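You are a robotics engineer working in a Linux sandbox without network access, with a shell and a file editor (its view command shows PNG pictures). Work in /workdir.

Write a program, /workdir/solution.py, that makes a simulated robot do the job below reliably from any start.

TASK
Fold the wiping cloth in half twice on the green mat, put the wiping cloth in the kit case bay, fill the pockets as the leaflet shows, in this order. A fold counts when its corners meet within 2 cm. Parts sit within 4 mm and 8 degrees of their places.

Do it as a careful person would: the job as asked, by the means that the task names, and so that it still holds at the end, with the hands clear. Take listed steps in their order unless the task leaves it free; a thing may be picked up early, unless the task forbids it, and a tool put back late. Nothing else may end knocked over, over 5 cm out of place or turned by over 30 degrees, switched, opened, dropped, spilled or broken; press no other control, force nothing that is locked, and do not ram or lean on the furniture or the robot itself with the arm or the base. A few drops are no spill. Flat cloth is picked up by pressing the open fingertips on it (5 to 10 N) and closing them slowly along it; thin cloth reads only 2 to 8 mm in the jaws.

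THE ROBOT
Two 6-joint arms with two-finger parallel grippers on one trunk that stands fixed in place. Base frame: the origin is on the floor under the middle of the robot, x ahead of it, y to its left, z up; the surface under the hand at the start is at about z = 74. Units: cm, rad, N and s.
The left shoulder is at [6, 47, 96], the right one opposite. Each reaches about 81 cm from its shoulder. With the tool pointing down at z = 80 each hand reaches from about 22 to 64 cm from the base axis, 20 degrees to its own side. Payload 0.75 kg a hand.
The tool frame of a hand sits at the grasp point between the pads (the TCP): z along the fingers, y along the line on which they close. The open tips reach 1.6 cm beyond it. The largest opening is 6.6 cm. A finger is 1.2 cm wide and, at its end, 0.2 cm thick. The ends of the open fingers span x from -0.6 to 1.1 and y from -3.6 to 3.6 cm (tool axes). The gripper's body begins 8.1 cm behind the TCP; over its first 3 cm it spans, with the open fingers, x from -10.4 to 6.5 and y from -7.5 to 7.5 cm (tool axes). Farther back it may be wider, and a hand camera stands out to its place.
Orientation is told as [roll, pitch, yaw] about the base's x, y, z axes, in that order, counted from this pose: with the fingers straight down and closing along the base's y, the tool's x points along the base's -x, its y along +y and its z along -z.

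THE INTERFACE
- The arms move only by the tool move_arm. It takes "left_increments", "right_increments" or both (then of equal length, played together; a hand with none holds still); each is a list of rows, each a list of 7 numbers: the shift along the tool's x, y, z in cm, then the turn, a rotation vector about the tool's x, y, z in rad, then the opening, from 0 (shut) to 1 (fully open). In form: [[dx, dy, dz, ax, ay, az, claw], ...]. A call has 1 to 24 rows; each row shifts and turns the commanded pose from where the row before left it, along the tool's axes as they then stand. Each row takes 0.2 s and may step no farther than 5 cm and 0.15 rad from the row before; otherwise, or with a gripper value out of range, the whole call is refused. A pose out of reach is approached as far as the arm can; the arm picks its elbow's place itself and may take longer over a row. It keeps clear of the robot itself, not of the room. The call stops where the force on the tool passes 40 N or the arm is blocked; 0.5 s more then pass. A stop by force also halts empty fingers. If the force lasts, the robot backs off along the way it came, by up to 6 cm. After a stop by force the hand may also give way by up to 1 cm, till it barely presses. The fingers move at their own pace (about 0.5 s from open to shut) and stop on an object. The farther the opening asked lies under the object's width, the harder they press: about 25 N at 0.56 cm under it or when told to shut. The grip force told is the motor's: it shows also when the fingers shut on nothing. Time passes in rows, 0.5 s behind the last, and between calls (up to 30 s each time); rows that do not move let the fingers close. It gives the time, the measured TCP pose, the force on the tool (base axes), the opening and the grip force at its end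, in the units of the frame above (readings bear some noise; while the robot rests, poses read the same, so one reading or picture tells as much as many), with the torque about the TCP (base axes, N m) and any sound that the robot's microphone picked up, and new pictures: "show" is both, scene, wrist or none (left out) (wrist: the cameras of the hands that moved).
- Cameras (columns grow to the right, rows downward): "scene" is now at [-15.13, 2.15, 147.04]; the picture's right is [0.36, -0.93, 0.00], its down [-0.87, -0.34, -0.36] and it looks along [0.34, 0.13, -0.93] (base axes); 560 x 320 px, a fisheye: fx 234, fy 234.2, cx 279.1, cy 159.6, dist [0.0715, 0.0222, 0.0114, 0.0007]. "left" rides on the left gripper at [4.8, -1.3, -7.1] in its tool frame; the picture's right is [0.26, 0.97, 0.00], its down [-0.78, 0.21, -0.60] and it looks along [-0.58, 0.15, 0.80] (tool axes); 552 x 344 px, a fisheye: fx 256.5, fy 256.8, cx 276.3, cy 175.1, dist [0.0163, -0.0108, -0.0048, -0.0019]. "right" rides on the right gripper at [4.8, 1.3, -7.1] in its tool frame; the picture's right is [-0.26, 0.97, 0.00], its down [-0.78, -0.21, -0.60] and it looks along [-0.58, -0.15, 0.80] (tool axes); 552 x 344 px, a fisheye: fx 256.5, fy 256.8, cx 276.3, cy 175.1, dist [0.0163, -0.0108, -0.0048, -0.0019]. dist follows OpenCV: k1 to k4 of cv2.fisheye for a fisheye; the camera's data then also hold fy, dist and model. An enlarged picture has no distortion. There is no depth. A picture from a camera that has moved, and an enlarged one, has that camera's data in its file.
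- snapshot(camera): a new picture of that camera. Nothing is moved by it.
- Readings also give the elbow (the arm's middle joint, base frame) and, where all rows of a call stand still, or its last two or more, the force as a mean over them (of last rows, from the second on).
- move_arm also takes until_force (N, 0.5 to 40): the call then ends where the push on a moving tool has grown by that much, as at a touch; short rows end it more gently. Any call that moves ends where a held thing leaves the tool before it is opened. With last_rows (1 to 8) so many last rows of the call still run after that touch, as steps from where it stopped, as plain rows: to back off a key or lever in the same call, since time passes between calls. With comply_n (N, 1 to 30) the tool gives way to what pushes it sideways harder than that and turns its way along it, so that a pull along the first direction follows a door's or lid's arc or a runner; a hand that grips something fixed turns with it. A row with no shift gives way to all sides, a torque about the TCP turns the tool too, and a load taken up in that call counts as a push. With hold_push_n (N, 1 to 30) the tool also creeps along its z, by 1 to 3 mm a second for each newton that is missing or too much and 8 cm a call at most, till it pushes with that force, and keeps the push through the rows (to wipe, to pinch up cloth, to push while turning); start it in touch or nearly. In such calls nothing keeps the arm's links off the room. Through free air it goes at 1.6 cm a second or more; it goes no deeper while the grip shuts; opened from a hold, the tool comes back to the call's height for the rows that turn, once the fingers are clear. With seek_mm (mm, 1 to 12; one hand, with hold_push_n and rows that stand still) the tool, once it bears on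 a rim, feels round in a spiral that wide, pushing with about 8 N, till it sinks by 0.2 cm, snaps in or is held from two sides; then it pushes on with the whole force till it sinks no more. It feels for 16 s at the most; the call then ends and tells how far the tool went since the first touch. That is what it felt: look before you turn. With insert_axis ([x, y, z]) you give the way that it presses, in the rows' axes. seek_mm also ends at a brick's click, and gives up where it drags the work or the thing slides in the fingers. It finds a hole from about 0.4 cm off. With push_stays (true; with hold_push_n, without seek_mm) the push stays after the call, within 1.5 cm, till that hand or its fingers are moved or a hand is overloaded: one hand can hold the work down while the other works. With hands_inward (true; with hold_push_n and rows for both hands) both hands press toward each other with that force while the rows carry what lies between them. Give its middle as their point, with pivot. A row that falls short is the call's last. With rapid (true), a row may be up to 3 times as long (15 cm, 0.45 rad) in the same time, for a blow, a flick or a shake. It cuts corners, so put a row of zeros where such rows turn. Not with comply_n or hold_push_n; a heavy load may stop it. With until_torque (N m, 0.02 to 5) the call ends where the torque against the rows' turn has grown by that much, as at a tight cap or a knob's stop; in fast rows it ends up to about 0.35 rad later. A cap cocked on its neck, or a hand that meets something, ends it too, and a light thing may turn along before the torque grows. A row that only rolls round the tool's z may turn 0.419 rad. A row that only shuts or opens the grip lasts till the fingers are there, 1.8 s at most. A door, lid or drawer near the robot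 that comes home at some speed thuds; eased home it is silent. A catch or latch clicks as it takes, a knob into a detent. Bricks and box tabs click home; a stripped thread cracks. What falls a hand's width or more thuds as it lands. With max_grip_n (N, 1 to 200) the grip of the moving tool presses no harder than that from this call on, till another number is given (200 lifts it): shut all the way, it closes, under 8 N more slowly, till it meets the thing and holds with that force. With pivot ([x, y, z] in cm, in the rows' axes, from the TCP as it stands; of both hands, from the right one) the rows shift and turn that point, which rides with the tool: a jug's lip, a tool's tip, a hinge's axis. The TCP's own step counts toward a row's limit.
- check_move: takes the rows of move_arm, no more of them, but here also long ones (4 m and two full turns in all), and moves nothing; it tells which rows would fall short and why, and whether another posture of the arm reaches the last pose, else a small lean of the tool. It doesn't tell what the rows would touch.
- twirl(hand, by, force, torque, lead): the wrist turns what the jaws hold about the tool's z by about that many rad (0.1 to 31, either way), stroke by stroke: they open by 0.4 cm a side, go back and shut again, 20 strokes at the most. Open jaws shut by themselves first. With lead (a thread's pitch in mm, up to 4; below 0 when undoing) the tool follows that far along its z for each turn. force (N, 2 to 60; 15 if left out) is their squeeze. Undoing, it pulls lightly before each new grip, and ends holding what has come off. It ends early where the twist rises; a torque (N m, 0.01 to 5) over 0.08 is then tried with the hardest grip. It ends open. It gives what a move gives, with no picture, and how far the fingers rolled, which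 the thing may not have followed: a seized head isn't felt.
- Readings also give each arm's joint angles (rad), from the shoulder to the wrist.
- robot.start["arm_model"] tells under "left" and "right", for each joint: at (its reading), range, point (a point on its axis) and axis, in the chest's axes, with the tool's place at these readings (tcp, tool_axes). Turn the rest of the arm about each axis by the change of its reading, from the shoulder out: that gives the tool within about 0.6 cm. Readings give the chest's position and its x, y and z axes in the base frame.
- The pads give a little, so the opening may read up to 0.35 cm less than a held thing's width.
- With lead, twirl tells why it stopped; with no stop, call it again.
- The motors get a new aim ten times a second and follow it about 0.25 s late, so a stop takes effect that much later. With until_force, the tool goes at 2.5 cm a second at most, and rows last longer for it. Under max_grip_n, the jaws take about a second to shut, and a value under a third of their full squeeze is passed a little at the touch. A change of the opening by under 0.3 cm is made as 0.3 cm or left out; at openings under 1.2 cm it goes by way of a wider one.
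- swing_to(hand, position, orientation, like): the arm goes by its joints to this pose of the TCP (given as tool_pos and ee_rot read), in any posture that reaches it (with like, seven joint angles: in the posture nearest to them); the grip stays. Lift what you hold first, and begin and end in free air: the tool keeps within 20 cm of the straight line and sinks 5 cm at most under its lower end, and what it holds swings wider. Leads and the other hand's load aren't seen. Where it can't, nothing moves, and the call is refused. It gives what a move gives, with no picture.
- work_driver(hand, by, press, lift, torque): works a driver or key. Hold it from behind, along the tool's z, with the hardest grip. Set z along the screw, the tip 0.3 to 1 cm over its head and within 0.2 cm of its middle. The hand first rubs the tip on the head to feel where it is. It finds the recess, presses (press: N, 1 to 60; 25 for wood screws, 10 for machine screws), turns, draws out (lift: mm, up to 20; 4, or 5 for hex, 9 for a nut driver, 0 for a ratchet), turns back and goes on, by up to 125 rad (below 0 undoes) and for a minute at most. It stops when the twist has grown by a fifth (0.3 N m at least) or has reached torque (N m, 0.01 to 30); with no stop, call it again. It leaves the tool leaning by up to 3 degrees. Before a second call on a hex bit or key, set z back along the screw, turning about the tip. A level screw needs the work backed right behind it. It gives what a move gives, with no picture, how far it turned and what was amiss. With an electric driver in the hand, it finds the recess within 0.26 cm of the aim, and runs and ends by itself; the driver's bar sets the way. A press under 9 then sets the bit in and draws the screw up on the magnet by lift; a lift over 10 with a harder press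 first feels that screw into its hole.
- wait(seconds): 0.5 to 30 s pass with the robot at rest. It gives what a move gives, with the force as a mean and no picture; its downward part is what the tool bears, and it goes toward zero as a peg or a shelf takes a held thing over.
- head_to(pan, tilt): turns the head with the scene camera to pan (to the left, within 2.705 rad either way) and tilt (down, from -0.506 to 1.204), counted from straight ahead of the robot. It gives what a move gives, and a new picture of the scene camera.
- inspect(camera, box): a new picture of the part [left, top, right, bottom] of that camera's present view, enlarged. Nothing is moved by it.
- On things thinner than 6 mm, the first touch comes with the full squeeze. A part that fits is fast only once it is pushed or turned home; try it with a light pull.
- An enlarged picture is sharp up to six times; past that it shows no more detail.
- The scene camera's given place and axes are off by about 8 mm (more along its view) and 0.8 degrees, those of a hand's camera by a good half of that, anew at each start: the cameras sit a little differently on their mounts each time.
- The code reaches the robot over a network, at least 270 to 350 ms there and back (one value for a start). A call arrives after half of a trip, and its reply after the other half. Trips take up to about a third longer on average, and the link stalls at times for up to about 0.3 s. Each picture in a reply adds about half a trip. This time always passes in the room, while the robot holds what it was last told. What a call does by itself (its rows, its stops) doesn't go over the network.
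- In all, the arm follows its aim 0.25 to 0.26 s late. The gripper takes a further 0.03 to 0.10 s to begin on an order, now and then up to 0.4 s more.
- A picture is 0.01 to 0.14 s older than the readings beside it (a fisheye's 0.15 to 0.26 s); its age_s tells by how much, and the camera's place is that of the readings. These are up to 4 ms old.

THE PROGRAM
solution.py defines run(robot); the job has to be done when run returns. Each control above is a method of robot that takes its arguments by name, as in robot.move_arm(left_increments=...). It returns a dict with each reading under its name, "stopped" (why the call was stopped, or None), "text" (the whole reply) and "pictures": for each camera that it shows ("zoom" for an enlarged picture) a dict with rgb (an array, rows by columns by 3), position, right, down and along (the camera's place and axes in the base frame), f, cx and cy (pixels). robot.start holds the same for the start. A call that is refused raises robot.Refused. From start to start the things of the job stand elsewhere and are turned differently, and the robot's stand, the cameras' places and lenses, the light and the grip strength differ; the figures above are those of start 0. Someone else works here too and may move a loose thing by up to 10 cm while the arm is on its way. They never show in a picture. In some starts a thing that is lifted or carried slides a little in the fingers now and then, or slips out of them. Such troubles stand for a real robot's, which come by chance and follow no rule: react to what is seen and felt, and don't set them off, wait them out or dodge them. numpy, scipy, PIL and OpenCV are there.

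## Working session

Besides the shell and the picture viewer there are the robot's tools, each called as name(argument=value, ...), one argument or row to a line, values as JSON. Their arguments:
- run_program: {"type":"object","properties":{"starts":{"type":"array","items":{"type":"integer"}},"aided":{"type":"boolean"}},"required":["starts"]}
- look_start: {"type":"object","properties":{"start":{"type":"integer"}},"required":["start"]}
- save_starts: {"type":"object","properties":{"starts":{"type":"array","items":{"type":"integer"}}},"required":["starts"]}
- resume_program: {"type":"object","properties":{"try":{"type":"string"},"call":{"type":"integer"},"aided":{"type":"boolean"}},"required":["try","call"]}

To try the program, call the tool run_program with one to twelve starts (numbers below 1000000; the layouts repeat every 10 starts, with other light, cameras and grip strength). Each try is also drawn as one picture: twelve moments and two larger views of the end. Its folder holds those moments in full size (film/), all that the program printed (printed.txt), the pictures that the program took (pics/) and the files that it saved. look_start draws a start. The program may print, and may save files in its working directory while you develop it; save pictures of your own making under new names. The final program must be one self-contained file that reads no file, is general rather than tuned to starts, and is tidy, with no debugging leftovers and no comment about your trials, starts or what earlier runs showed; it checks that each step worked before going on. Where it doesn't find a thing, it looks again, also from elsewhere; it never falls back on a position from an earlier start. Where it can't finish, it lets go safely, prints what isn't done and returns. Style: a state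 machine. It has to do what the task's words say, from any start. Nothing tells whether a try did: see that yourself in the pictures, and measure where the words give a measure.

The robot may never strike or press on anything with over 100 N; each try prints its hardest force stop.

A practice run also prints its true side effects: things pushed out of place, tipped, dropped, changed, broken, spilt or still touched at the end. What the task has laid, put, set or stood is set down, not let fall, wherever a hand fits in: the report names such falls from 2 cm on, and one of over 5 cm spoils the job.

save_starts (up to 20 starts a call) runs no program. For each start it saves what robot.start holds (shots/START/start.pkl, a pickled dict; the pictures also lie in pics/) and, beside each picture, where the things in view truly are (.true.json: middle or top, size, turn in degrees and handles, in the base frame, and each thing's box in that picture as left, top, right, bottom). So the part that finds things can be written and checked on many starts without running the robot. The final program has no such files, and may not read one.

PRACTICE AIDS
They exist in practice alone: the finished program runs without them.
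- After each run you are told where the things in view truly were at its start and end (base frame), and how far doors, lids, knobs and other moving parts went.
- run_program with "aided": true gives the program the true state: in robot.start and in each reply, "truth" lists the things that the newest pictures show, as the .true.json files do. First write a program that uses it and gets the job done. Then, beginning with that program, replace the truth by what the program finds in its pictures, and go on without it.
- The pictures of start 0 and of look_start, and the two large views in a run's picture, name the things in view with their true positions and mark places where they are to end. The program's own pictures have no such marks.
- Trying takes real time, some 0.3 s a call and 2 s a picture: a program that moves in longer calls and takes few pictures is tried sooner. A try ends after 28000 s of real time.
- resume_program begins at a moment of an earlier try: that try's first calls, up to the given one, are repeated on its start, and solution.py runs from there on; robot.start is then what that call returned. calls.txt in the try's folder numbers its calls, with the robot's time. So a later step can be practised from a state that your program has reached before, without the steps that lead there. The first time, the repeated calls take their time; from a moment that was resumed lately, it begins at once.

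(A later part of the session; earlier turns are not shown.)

View /workdir/view/m.png

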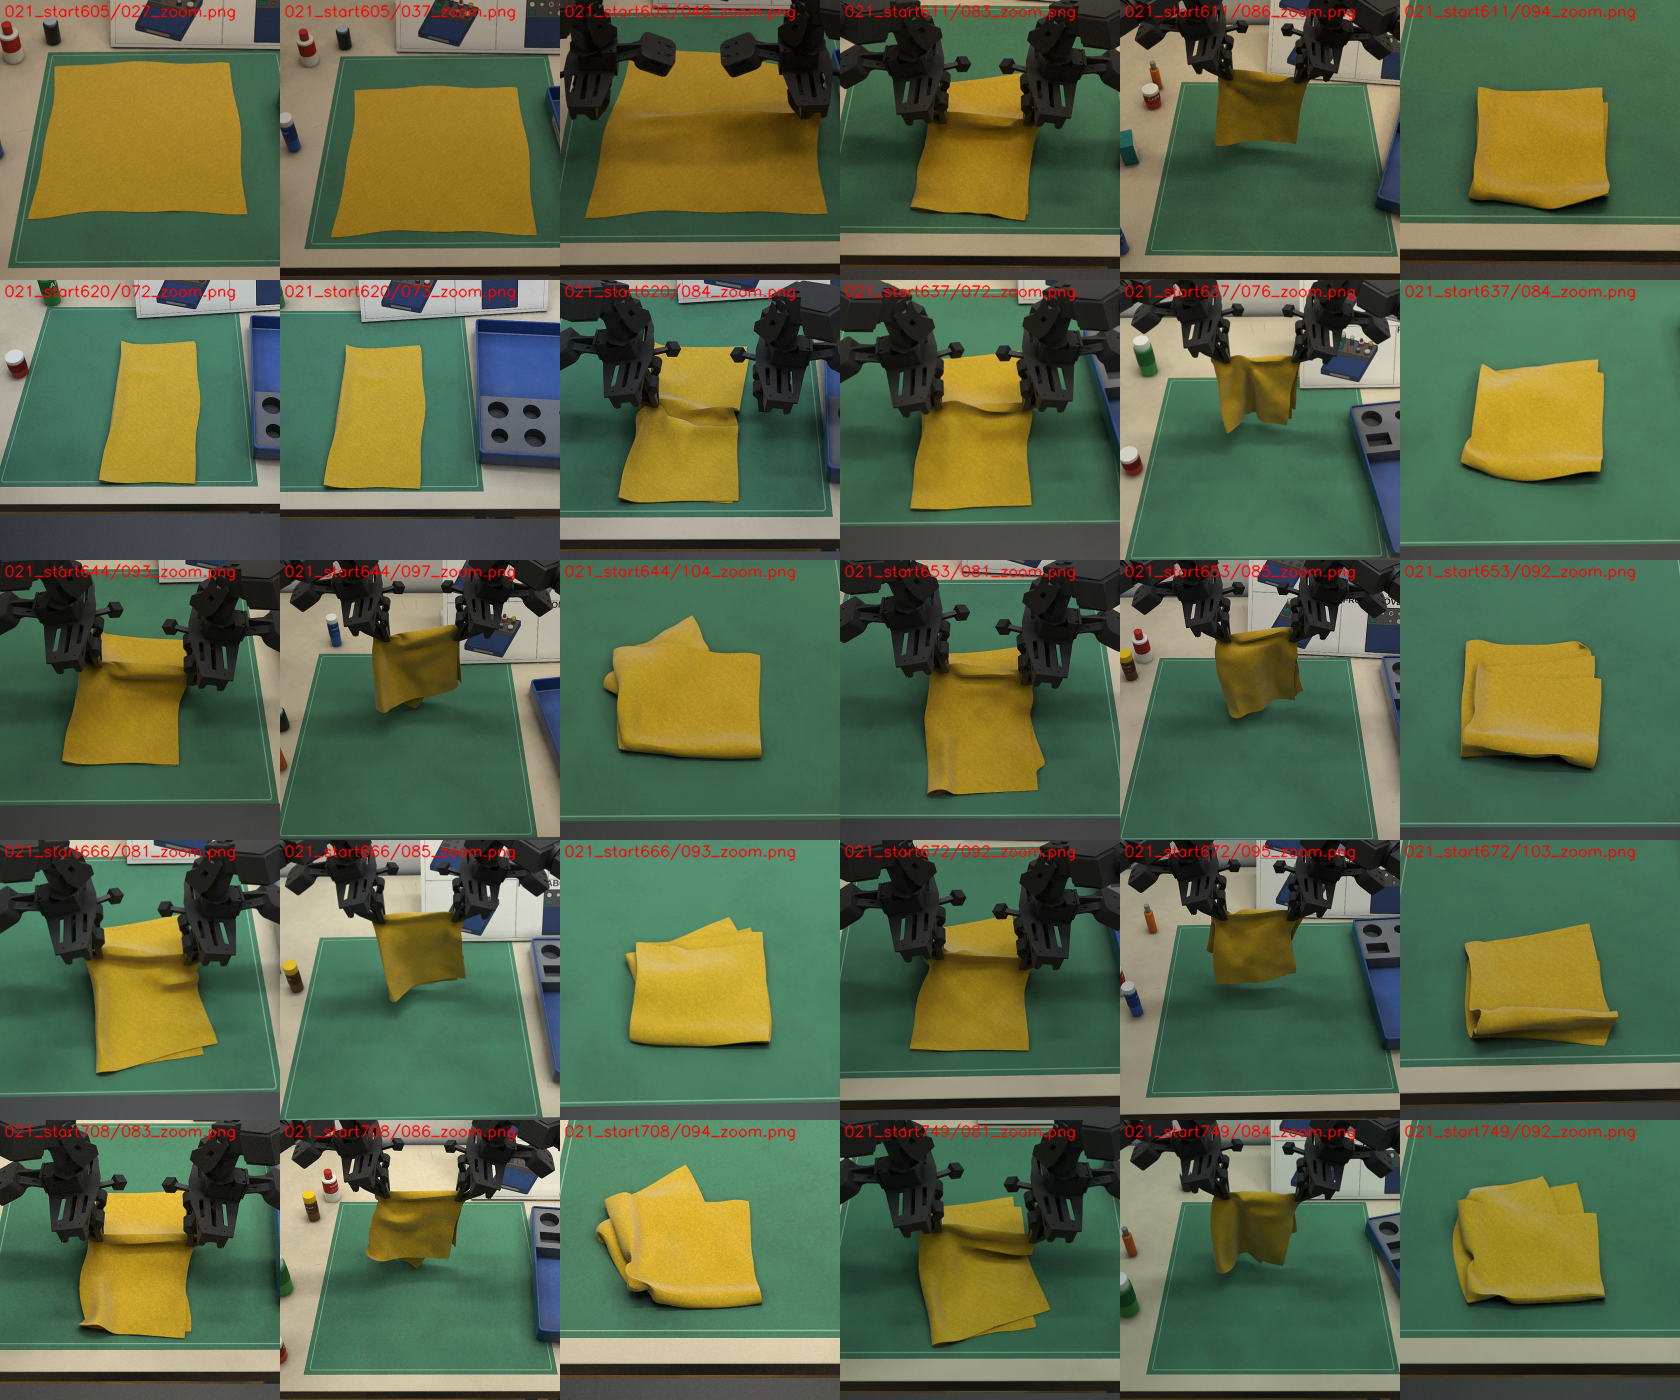

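```bash
cd /workdir; ls; ls dev src; wc -l src/* dev/*.py; cat dev/e18.py; cat dev/prim6.py
```

```text
__pycache__
dev
pics
runs
shots
solution.py
src
start0
view
dev:
a1.py
a2.py
a3.py
a4.py
an6.py
build.sh
cal.pkl
common.py
dry.py
e1.py
e10.py
e11.py
e12.py
e13.py
e14.py
e15.py
e16.py
e17.py
e18.py
e2.py
e3.py
e4.py
e5.py
e6.py
e7.py
e8.py
e9.py
kin.py
mont.py
off.py
overview.py
prim.py
prim2.py
prim3.py
prim4.py
prim5.py
prim6.py
res.py
s.sh
spy.py
sum.sh
t_cal.py
vis0.py
xlib.py

src:
10_geom.py
20_arm.py
30_mat.py
   117 src/10_geom.py
   178 src/20_arm.py
   144 src/30_mat.py
    14 dev/a1.py
    20 dev/a2.py
     9 dev/a3.py
    36 dev/a4.py
    12 dev/an6.py
    35 dev/common.py
    17 dev/dry.py
    26 dev/e1.py
    61 dev/e10.py
    72 dev/e11.py
    34 dev/e12.py
    25 dev/e13.py
    26 dev/e14.py
     5 dev/e15.py
    13 dev/e16.py
    15 dev/e17.py
    17 dev/e18.py
    52 dev/e2.py
    60 dev/e3.py
    44 dev/e4.py
    38 dev/e5.py
    37 dev/e6.py
    59 dev/e7.py
    71 dev/e8.py
    36 dev/e9.py
    22 dev/kin.py
    14 dev/mont.py
    15 dev/off.py
    23 dev/overview.py
    52 dev/prim.py
    74 dev/prim2.py
    62 dev/prim3.py
    18 dev/prim4.py
    40 dev/prim5.py
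    38 dev/prim6.py
     6 dev/res.py
    35 dev/spy.py
    15 dev/t_cal.py
    57 dev/vis0.py
    74 dev/xlib.py
  1818 total
def main(robot):
    rig=Rig(robot); mat=survey(rig); L,R=rig.arms; v=NO//10%10
    inset,force=[(1.0,12),(2.0,12),(1.0,20),(2.0,20)][v%4]; first=v//4%2; op=6.6; Y=[7,2,2,3,3,2,3,4.5,2,2][NO%10]; note('VAR',inset,force,first)
    C=first_fold(rig,mat,Y)
    if C is None: return
    x=unit((C[0]+C[3]-C[1]-C[2])*[1,1,0]); y=np.cross(UP,x); c=C.mean(0); lo,hi=scan(rig,c,y,-4,22,z=74.3,w=44); note('edges',lo,hi)
    T={R:at(c+y*(lo+inset),74.35),L:at(c+y*(hi-1.8),74.35)}
    G={a:tipped(T[a],leaned(a,T[a],heading(x)+1.571*a.side,.22)) for a in T}; note('lean',[np.degrees(np.arccos(-g.R[2,2])).round() for g in G.values()])
    rig.move({a:[a.upright([38,a.side*25,97],0),Pose(at(g.p+y*a.side*8,90),g.R),Pose(at(g.p,82),g.R)] for a,g in G.items()},opening=op)
    if first:
        g={L:G[L]}; press(rig,g,op,force); gather(rig,g,op,force); rise(rig,[L],3.5,step=1,still=1); cloth(rig,'tent',c,36)
        g={R:G[R]}; press(rig,g,op,force); gather(rig,g,op,force)
    else: press(rig,G,op,force); gather(rig,G,op,force)
    d=np.array([-1.,0,0])
    if not hang_lay(rig,T,{a:G[a].R for a in G},d,-heading(x),np.array([max(mat[0]-18,30),Y,0]),.35,2.9,'2',lead=.1,shrink=1): return
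    letgo(rig,rig.arms,d,(1.8,2.8)); rig.move({a:[Pose(at(a.pose.p+[3,10*a.side,0],94),a.pose.R),a.upright([36,30*a.side,98],0),a.upright([34,33*a.side,98],-.8*a.side)] for a in rig.arms})
    C=cloth(rig,'fold2',np.array([38,Y,74]),30); note('MISS2',(C-C.mean(0))[:,:2].round(1).tolist(),spread(C))
def leaned(a,tip,yaw,least):
    "level closing line; leans outward about it"
    out=toward(yaw); out=out*np.sign(out[1])*a.side
    for lean in np.arange(least,.9,.02):
        R=tilt(-out,lean)@rz(yaw)@TOOL_DOWN
        if easy(a,tipped(tip,R)) and easy(a,tipped(tip+UP*5,R)): break
    return R
def gather(rig,G,op,force,step=.5):
    n=int((op-1.3)/step)
    if not rig.grip(G,list(np.linspace(op,1.3,n+1)[1:])+[0,0,0,0],hold_push_n=force): rig.grip(G,[0]*4,hold_push_n=force)
    state(rig,'shut',G)
def hang_lay(rig,T,Rs,d,dyaw,end,thick,deep,tag,lead=.4,over=3,shrink=.99):
    m=np.mean(list(T.values()),0); H=16.2-deep
    def pose(p,h,t=1,lean=0): return {a:tip_pose(a,at(p+rz(dyaw*t)@(T[a]-m)*shrink,TABLE+thick+h),tilt(d,-lean)@rz(dyaw*t)@Rs[a]) for a in T}
    def path(*ps): return {a:[p[a] for p in ps] for a in T}
    rig.move(path(pose(m,7,0)),step=1.5,still=1); state(rig,'LIFT',T); cloth(rig,'lift'+tag,m,36)
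    if min(a.gap for a in T)<.1: return None
    end=end-d*deep; s=end-d*(H+over)
    rig.move(path(pose(m,H+4,0)),step=2)
    rig.move(path(*[pose(m+(s-m)*t,H+4,t) for t in np.linspace(0,1,5)]),step=2,still=3)
    C=cloth(rig,'hang'+tag,at(s,82)+[6,0,0],50); note('HANG'+tag,spread(C))
    rig.move(path(pose(s,H+.8),pose(end-d*(H-2),H-2.5,1,lead*.2),pose(end-d*(H/2),H/2,1,lead*.7),pose(end-d*2,2.5,1,lead),pose(end,1.0,1,lead)),step=1.2,still=1); state(rig,'laid',T)
    return True
def away(rig): rig.move({a:[Pose(at(a.pose.p+[3,8*a.side,0],94),a.pose.R),a.upright([34,33*a.side,98],-.8*a.side)] for a in rig.arms})
def first_fold(rig,mat,Y,X=42):
    L,R=rig.arms
    rig.move({a:[a.upright([34,33*a.side,98],-1.2*a.side)] for a in rig.arms})
    C=cloth(rig,'start'); c=C.mean(0); x,y=axes(C)
    if c[0]>45: slide(rig,{a:c+y*a.side*12 for a in rig.arms},c,[mat[0]-4.5,Y],-heading(x),74.15); park(rig); C=cloth(rig,'placed',c,44); c=C.mean(0); x,y=axes(C)
    d=np.array([-1.,0,0]); T={a:at(c+y*a.side*14.1,74.15) for a in rig.arms}
    G={a:tipped(T[a],leaned(a,T[a],heading(x)-1.571*a.side,0)) for a in T}
    rig.move({a:[Pose(at(g.p,84),g.R)] for a,g in G.items()},opening=4.3); press(rig,G,4.3,6); gather(rig,G,4.3,6)
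    if not hang_lay(rig,T,{a:G[a].R for a in G},d,-heading(x),np.array([X-8,Y,0]),.15,1.85,'1'): return
    letgo(rig,rig.arms,d); away(rig)
    c=np.array([X,Y,74]); C=cloth(rig,'fold1',c,44); note('MISS1',(C[3]-C[0])[:2],(C[2]-C[1])[:2])
    y=unit((C[0]+C[3]-C[1]-C[2])*[1,1,0]); c=C.mean(0)-np.cross(y,UP)*8
    slide(rig,{a:c+y*a.side*11 for a in rig.arms},c,[max(mat[0]-5.5,40),Y],-heading(y)-.13,74.3,4); park(rig)
    C=cloth(rig,'turned',c,44); note('MISS1',(C[3]-C[0])[:2],(C[2]-C[1])[:2]); return C
```

```bash
cd /workdir; cat src/10_geom.py src/20_arm.py
```

```text
import copy
from collections import namedtuple

import cv2
import numpy as np
from scipy import ndimage
from scipy.optimize import least_squares
from scipy.spatial.transform import Rotation

# Lengths are in cm and angles in rad. The work frame is the base frame with the table top at TABLE.
TABLE = 74.0
MAT_SIDE = 44.0
UP = np.array([0.0, 0.0, 1.0])
TOOL_DOWN = np.diag([-1.0, 1.0, -1.0])
FULL_GAP = 6.6
TIP = 1.6


class Trouble(Exception):
    """A step cannot be done."""


# ---------------------------------------------------------------- geometry

Pose = namedtuple("Pose", "p R")


def turn(vector):
    return Rotation.from_rotvec(vector).as_matrix()


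def turn_of(matrix):
    return Rotation.from_matrix(matrix).as_rotvec()


def ry(angle):
    c, s = np.cos(angle), np.sin(angle)
    return np.array([[c, 0, s], [0, 1, 0], [-s, 0, c]])


def rz(angle):
    c, s = np.cos(angle), np.sin(angle)
    return np.array([[c, -s, 0], [s, c, 0], [0, 0, 1]])


def norm(vector):
    return np.linalg.norm(vector, axis=-1)


def unit(vector):
    return np.asarray(vector, float) / (norm(vector)[..., None] + 1e-12)


def at(point, z):
    """The point at another height."""
    return np.array([point[0], point[1], z], float)


def heading(vector):
    return np.arctan2(vector[1], vector[0])


def toward(angle):
    return np.array([np.cos(angle), np.sin(angle), 0.0])


def wrap(angle, period=2 * np.pi):
    return (angle + period / 2) % period - period / 2


class View:
    """A picture with its camera, fisheye or pinhole."""

    def __init__(self, picture):
        self.rgb = np.asarray(picture["rgb"], np.float32)
        u, _, v = np.linalg.svd(np.array([picture["right"], picture["down"], picture["along"]], float).T)
        self.told = self.pose = Pose(np.array(picture["position"], float), u @ v)
        self.focal = np.array([picture["f"], picture.get("fy", picture["f"])], float)
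        self.centre = np.array([picture["cx"], picture["cy"]], float)
        self.dist = picture.get("dist")

    def placed(self, pose):
        other = copy.copy(self)
        other.pose = pose
        return other

    def stretch(self, angle):
        square, k = angle * angle, self.dist
        return 1 + square * (k[0] + square * (k[1] + square * (k[2] + square * k[3])))

    def project(self, points):
        d = (np.asarray(points, float) - self.pose.p) @ self.pose.R
        if self.dist is None:
            return self.centre + self.focal * d[..., :2] / np.maximum(d[..., 2:], 1e-3)
        radius = np.hypot(d[..., 0], d[..., 1]) + 1e-12
        angle = np.minimum(np.arctan2(radius, d[..., 2]), 1.45)
        return self.centre + self.focal * d[..., :2] * (angle * self.stretch(angle) / radius)[..., None]

    def ray(self, pixels):
        m = (np.asarray(pixels, float) - self.centre) / self.focal
        if self.dist is None:
            d = np.concatenate([m, np.ones_like(m[..., :1])], -1)
        else:
            angle = bent = norm(m) + 1e-12
            for _ in range(12):
                angle = bent / self.stretch(np.minimum(angle, 1.45))
            d = np.concatenate([m * (np.sin(angle) / bent)[..., None], np.cos(angle)[..., None]], -1)
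        return unit(d) @ self.pose.R.T

    def hit(self, pixels, z):
        """Where the rays of these pixels meet the level z."""
        d = self.ray(pixels)
        return self.pose.p + d * (z - self.pose.p[2]) / np.minimum(d[..., 2:], -1e-3)


def sample(image, pixels, outside=0.0):
    return ndimage.map_coordinates(image, [pixels[..., 1], pixels[..., 0]], order=1, cval=outside)


# ---------------------------------------------------------------- arms

class Arm:
    """Kinematics of one arm, and the error between its readings and its true pose."""

    UPPER, FORE, HAND = np.array([6.0, 0.0, 30.0]), 30.0, 19.97
    # Spread of the error: camera shift and turn on its mount, then the six joints' offsets.
    SPREAD = np.array([0.5] * 3 + [0.008] * 3 + [0.02] * 3 + [0.04] * 3)

    def __init__(self, name, start):
        self.name = name
        self.side = 1 if name == "left" else -1
        self.shoulder = np.array([6.0, 47.0 * self.side, 96.0])
        self.error = np.zeros(12)
        self.rise = 0.0
        self.update(start)
        self.aim = self.read.R
        self.opening = FULL_GAP if self.gap > FULL_GAP - 0.3 else self.gap
        self.whole = View(start["pictures"][name])
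        camera = self.whole.told
        self.mount = Pose(self.read.R.T @ (camera.p - self.read.p), self.read.R.T @ camera.R)

    def update(self, reply):
        value = lambda key: np.array(reply[f"{self.name}_{key}"], float)
        self.read = Pose(value("tool_pos"), Rotation.from_euler("xyz", value("ee_rot")).as_matrix() @ TOOL_DOWN)
        self.gap, self.squeeze = float(value("finger_gap")), float(value("grip_force"))
        self.force, self.torque = value("force"), value("torque")
        self.angles = value("joint angles")

    def forward(self, q):
        upper = rz(q[0]) @ ry(q[1])
        fore = upper @ ry(q[2])
        tool = fore @ rz(q[3]) @ ry(q[4]) @ rz(q[5])
        return Pose(self.shoulder + upper @ self.UPPER + fore[:, 2] * self.FORE + tool[:, 2] * self.HAND, tool)

    def inverse(self, pose):
        wrist = pose.p - pose.R[:, 2] * self.HAND - self.shoulder
        upper, offset = norm(self.UPPER), np.arctan2(self.UPPER[0], self.UPPER[2])
        bend = np.arccos(np.clip((wrist @ wrist - upper ** 2 - self.FORE ** 2) / (2 * upper * self.FORE), -1, 1))
        lean = np.arctan2(norm(wrist[:2]), wrist[2]) - np.arctan2(self.FORE * np.sin(bend),
                                                                  upper + self.FORE * np.cos(bend))
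        m = (rz(heading(wrist)) @ ry(lean + bend)).T @ pose.R
        return np.array([heading(wrist), lean - offset, bend + offset, np.arctan2(m[1, 2], m[0, 2]),
                         np.arccos(np.clip(m[2, 2], -1, 1)), np.arctan2(m[2, 1], -m[2, 0])])

    def true_of(self, read):
        pose = self.forward(self.inverse(read) + self.error[6:])
        return Pose(pose.p + UP * self.rise, pose.R)

    def reading_of(self, pose):
        """The reading that the arm gives when it truly is at this pose."""
        read = pose
        for _ in range(3):
            true, model = self.true_of(read), self.forward(self.inverse(read))
            read = Pose(pose.p - true.p + model.p, pose.R @ true.R.T @ model.R)
        return read

    @property
    def pose(self):
        return self.true_of(self.read)

    def tool_in(self, view):
        """The true pose of the tool when its camera took this view."""
        R = view.told.R @ self.mount.R.T
        return self.true_of(Pose(view.told.p - R @ self.mount.p, R))

    def camera_at(self, tool):
        return Pose(tool.p + tool.R @ (self.mount.p + self.error[:3]), tool.R @ turn(self.error[3:6]) @ self.mount.R)

    def bearing(self, point):
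        return heading(point - self.shoulder)

    def lean_for(self, point, reach=58.5):
        """The least outward lean of the tool with which the point is in easy reach."""
        lean = np.arange(0, 1.3, 0.01)
        span = np.hypot(norm((point - self.shoulder)[:2]) - self.HAND * np.sin(lean),
                        point[2] + self.HAND * np.cos(lean) - self.shoulder[2])
        return lean[np.argmin(np.maximum(span, reach))]

    def upright(self, point, yaw, lean=None):
        """The pose at this point with the tool turned by yaw and pointing down as nearly as it can."""
        point = np.asarray(point, float)
        lean = self.lean_for(point) if lean is None else lean
        return Pose(point, turn(np.cross(toward(self.bearing(point)), UP) * lean) @ rz(yaw) @ TOOL_DOWN)


class Rig:
    """The robot: moves in the work frame and corrected pictures."""

    def __init__(self, robot):
        self.robot = robot
        self.left, self.right = self.arms = [Arm(name, robot.start) for name in ("left", "right")]
        self.scene_error = np.zeros(6)
        self.scene = View(robot.start["pictures"]["scene"])
        self.stopped = None

    def call(self, name, **arguments):
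        reply = getattr(self.robot, name)(**arguments)
        if "left_tool_pos" in reply:
            for arm in self.arms:
                arm.update(reply)
        return reply

    def play(self, rows, **options):
        """Runs rows that are given in the base frame as (shift, turn, opening). True if all of them ran."""
        count = max(len(each) for each in rows.values())
        for first in range(0, count, 24):
            increments, aims = {}, {}
            for arm, each in rows.items():
                each = each + [(np.zeros(3), np.zeros(3), each[-1][2])] * (count - len(each))
                R, out = arm.aim, []
                for shift, spin, opening in each[first:first + 24]:
                    out.append([float(v) for v in (*(R.T @ shift), *(R.T @ spin), opening / FULL_GAP)])
                    R = turn(spin) @ R
                increments[arm.name + "_increments"], aims[arm] = out, (R, opening)
            reply = self.call("move_arm", **increments, **options)
            short = "out of reach" in reply["text"]
            self.stopped = reply["stopped"] or ("out of reach" if short else None)
            for arm, (R, opening) in aims.items():
                arm.aim, arm.opening = arm.read.R if self.stopped else R, opening
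            if self.stopped:
                return False
        return True

    def move(self, paths, step=4.0, still=0, opening=None, **options):
        """Takes each arm through its poses, in step, starting from where it is measured to be."""
        rows = {arm: [] for arm in paths}
        last = {arm: arm.read for arm in paths}
        gaps = {arm: arm.opening if opening is None else opening for arm in paths}
        for index in range(max(len(path) for path in paths.values())):
            legs = {}
            for arm, path in paths.items():
                goal = arm.reading_of(path[min(index, len(path) - 1)])
                legs[arm], last[arm] = (goal.p - last[arm].p, turn_of(goal.R @ last[arm].R.T)), goal
            count = int(max(max(norm(shift) / step, norm(spin) / 0.14) for shift, spin in legs.values())) + 1
            for arm, (shift, spin) in legs.items():
                rows[arm] += [(shift / count, spin / count, gaps[arm])] * count
        for arm in paths:
            rows[arm] += [(np.zeros(3), np.zeros(3), gaps[arm])] * still
        return self.play(rows, **options)

    def settle(self, goals, tolerance=0.15, tries=3):
        """Corrects the arms until they rest at their goals."""
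        for _ in range(tries):
            off = {arm: [goal] for arm, goal in goals.items()
                   if norm(goal.p - arm.pose.p) > tolerance
                   or norm(turn_of(goal.R @ arm.pose.R.T)) > tolerance / 15}
            if not off or not self.move(off, still=2):
                break

    def grip(self, arms, openings, **options):
        """Steps the fingers through these openings while the arms stand still."""
        return self.play({arm: [(np.zeros(3), np.zeros(3), gap) for gap in openings] for arm in arms}, **options)

    def corrected(self, view, arm=None):
        if arm:
            return view.placed(arm.camera_at(arm.tool_in(view)))
        p, R = view.told
        return view.placed(Pose(p + R @ self.scene_error[:3], R @ turn(self.scene_error[3:])))

    def snapshot(self, arm=None):
        name = arm.name if arm else "scene"
        return self.corrected(View(self.call("snapshot", camera=name)["pictures"][name]), arm)

    def aim_head(self, pan, tilt):
        self.scene = View(self.call("head_to", pan=pan, tilt=tilt)["pictures"]["scene"])

    def zoom(self, points, arm=None):
        """An enlarged picture of these points, from the scene camera or from an arm's."""
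        whole = arm.whole.placed(arm.camera_at(arm.pose)) if arm else self.corrected(self.scene)
        pixels = whole.project(points)
        size = np.array(whole.rgb.shape[1::-1]) - 1
        low = np.clip(pixels.min(0), 0, size - 40)
        high = np.clip(pixels.max(0), low + 40, size)
        reply = self.call("inspect", camera=arm.name if arm else "scene", box=[int(v) for v in (*low, *high)])
        return self.corrected(View(reply["pictures"]["zoom"]), arm)
```

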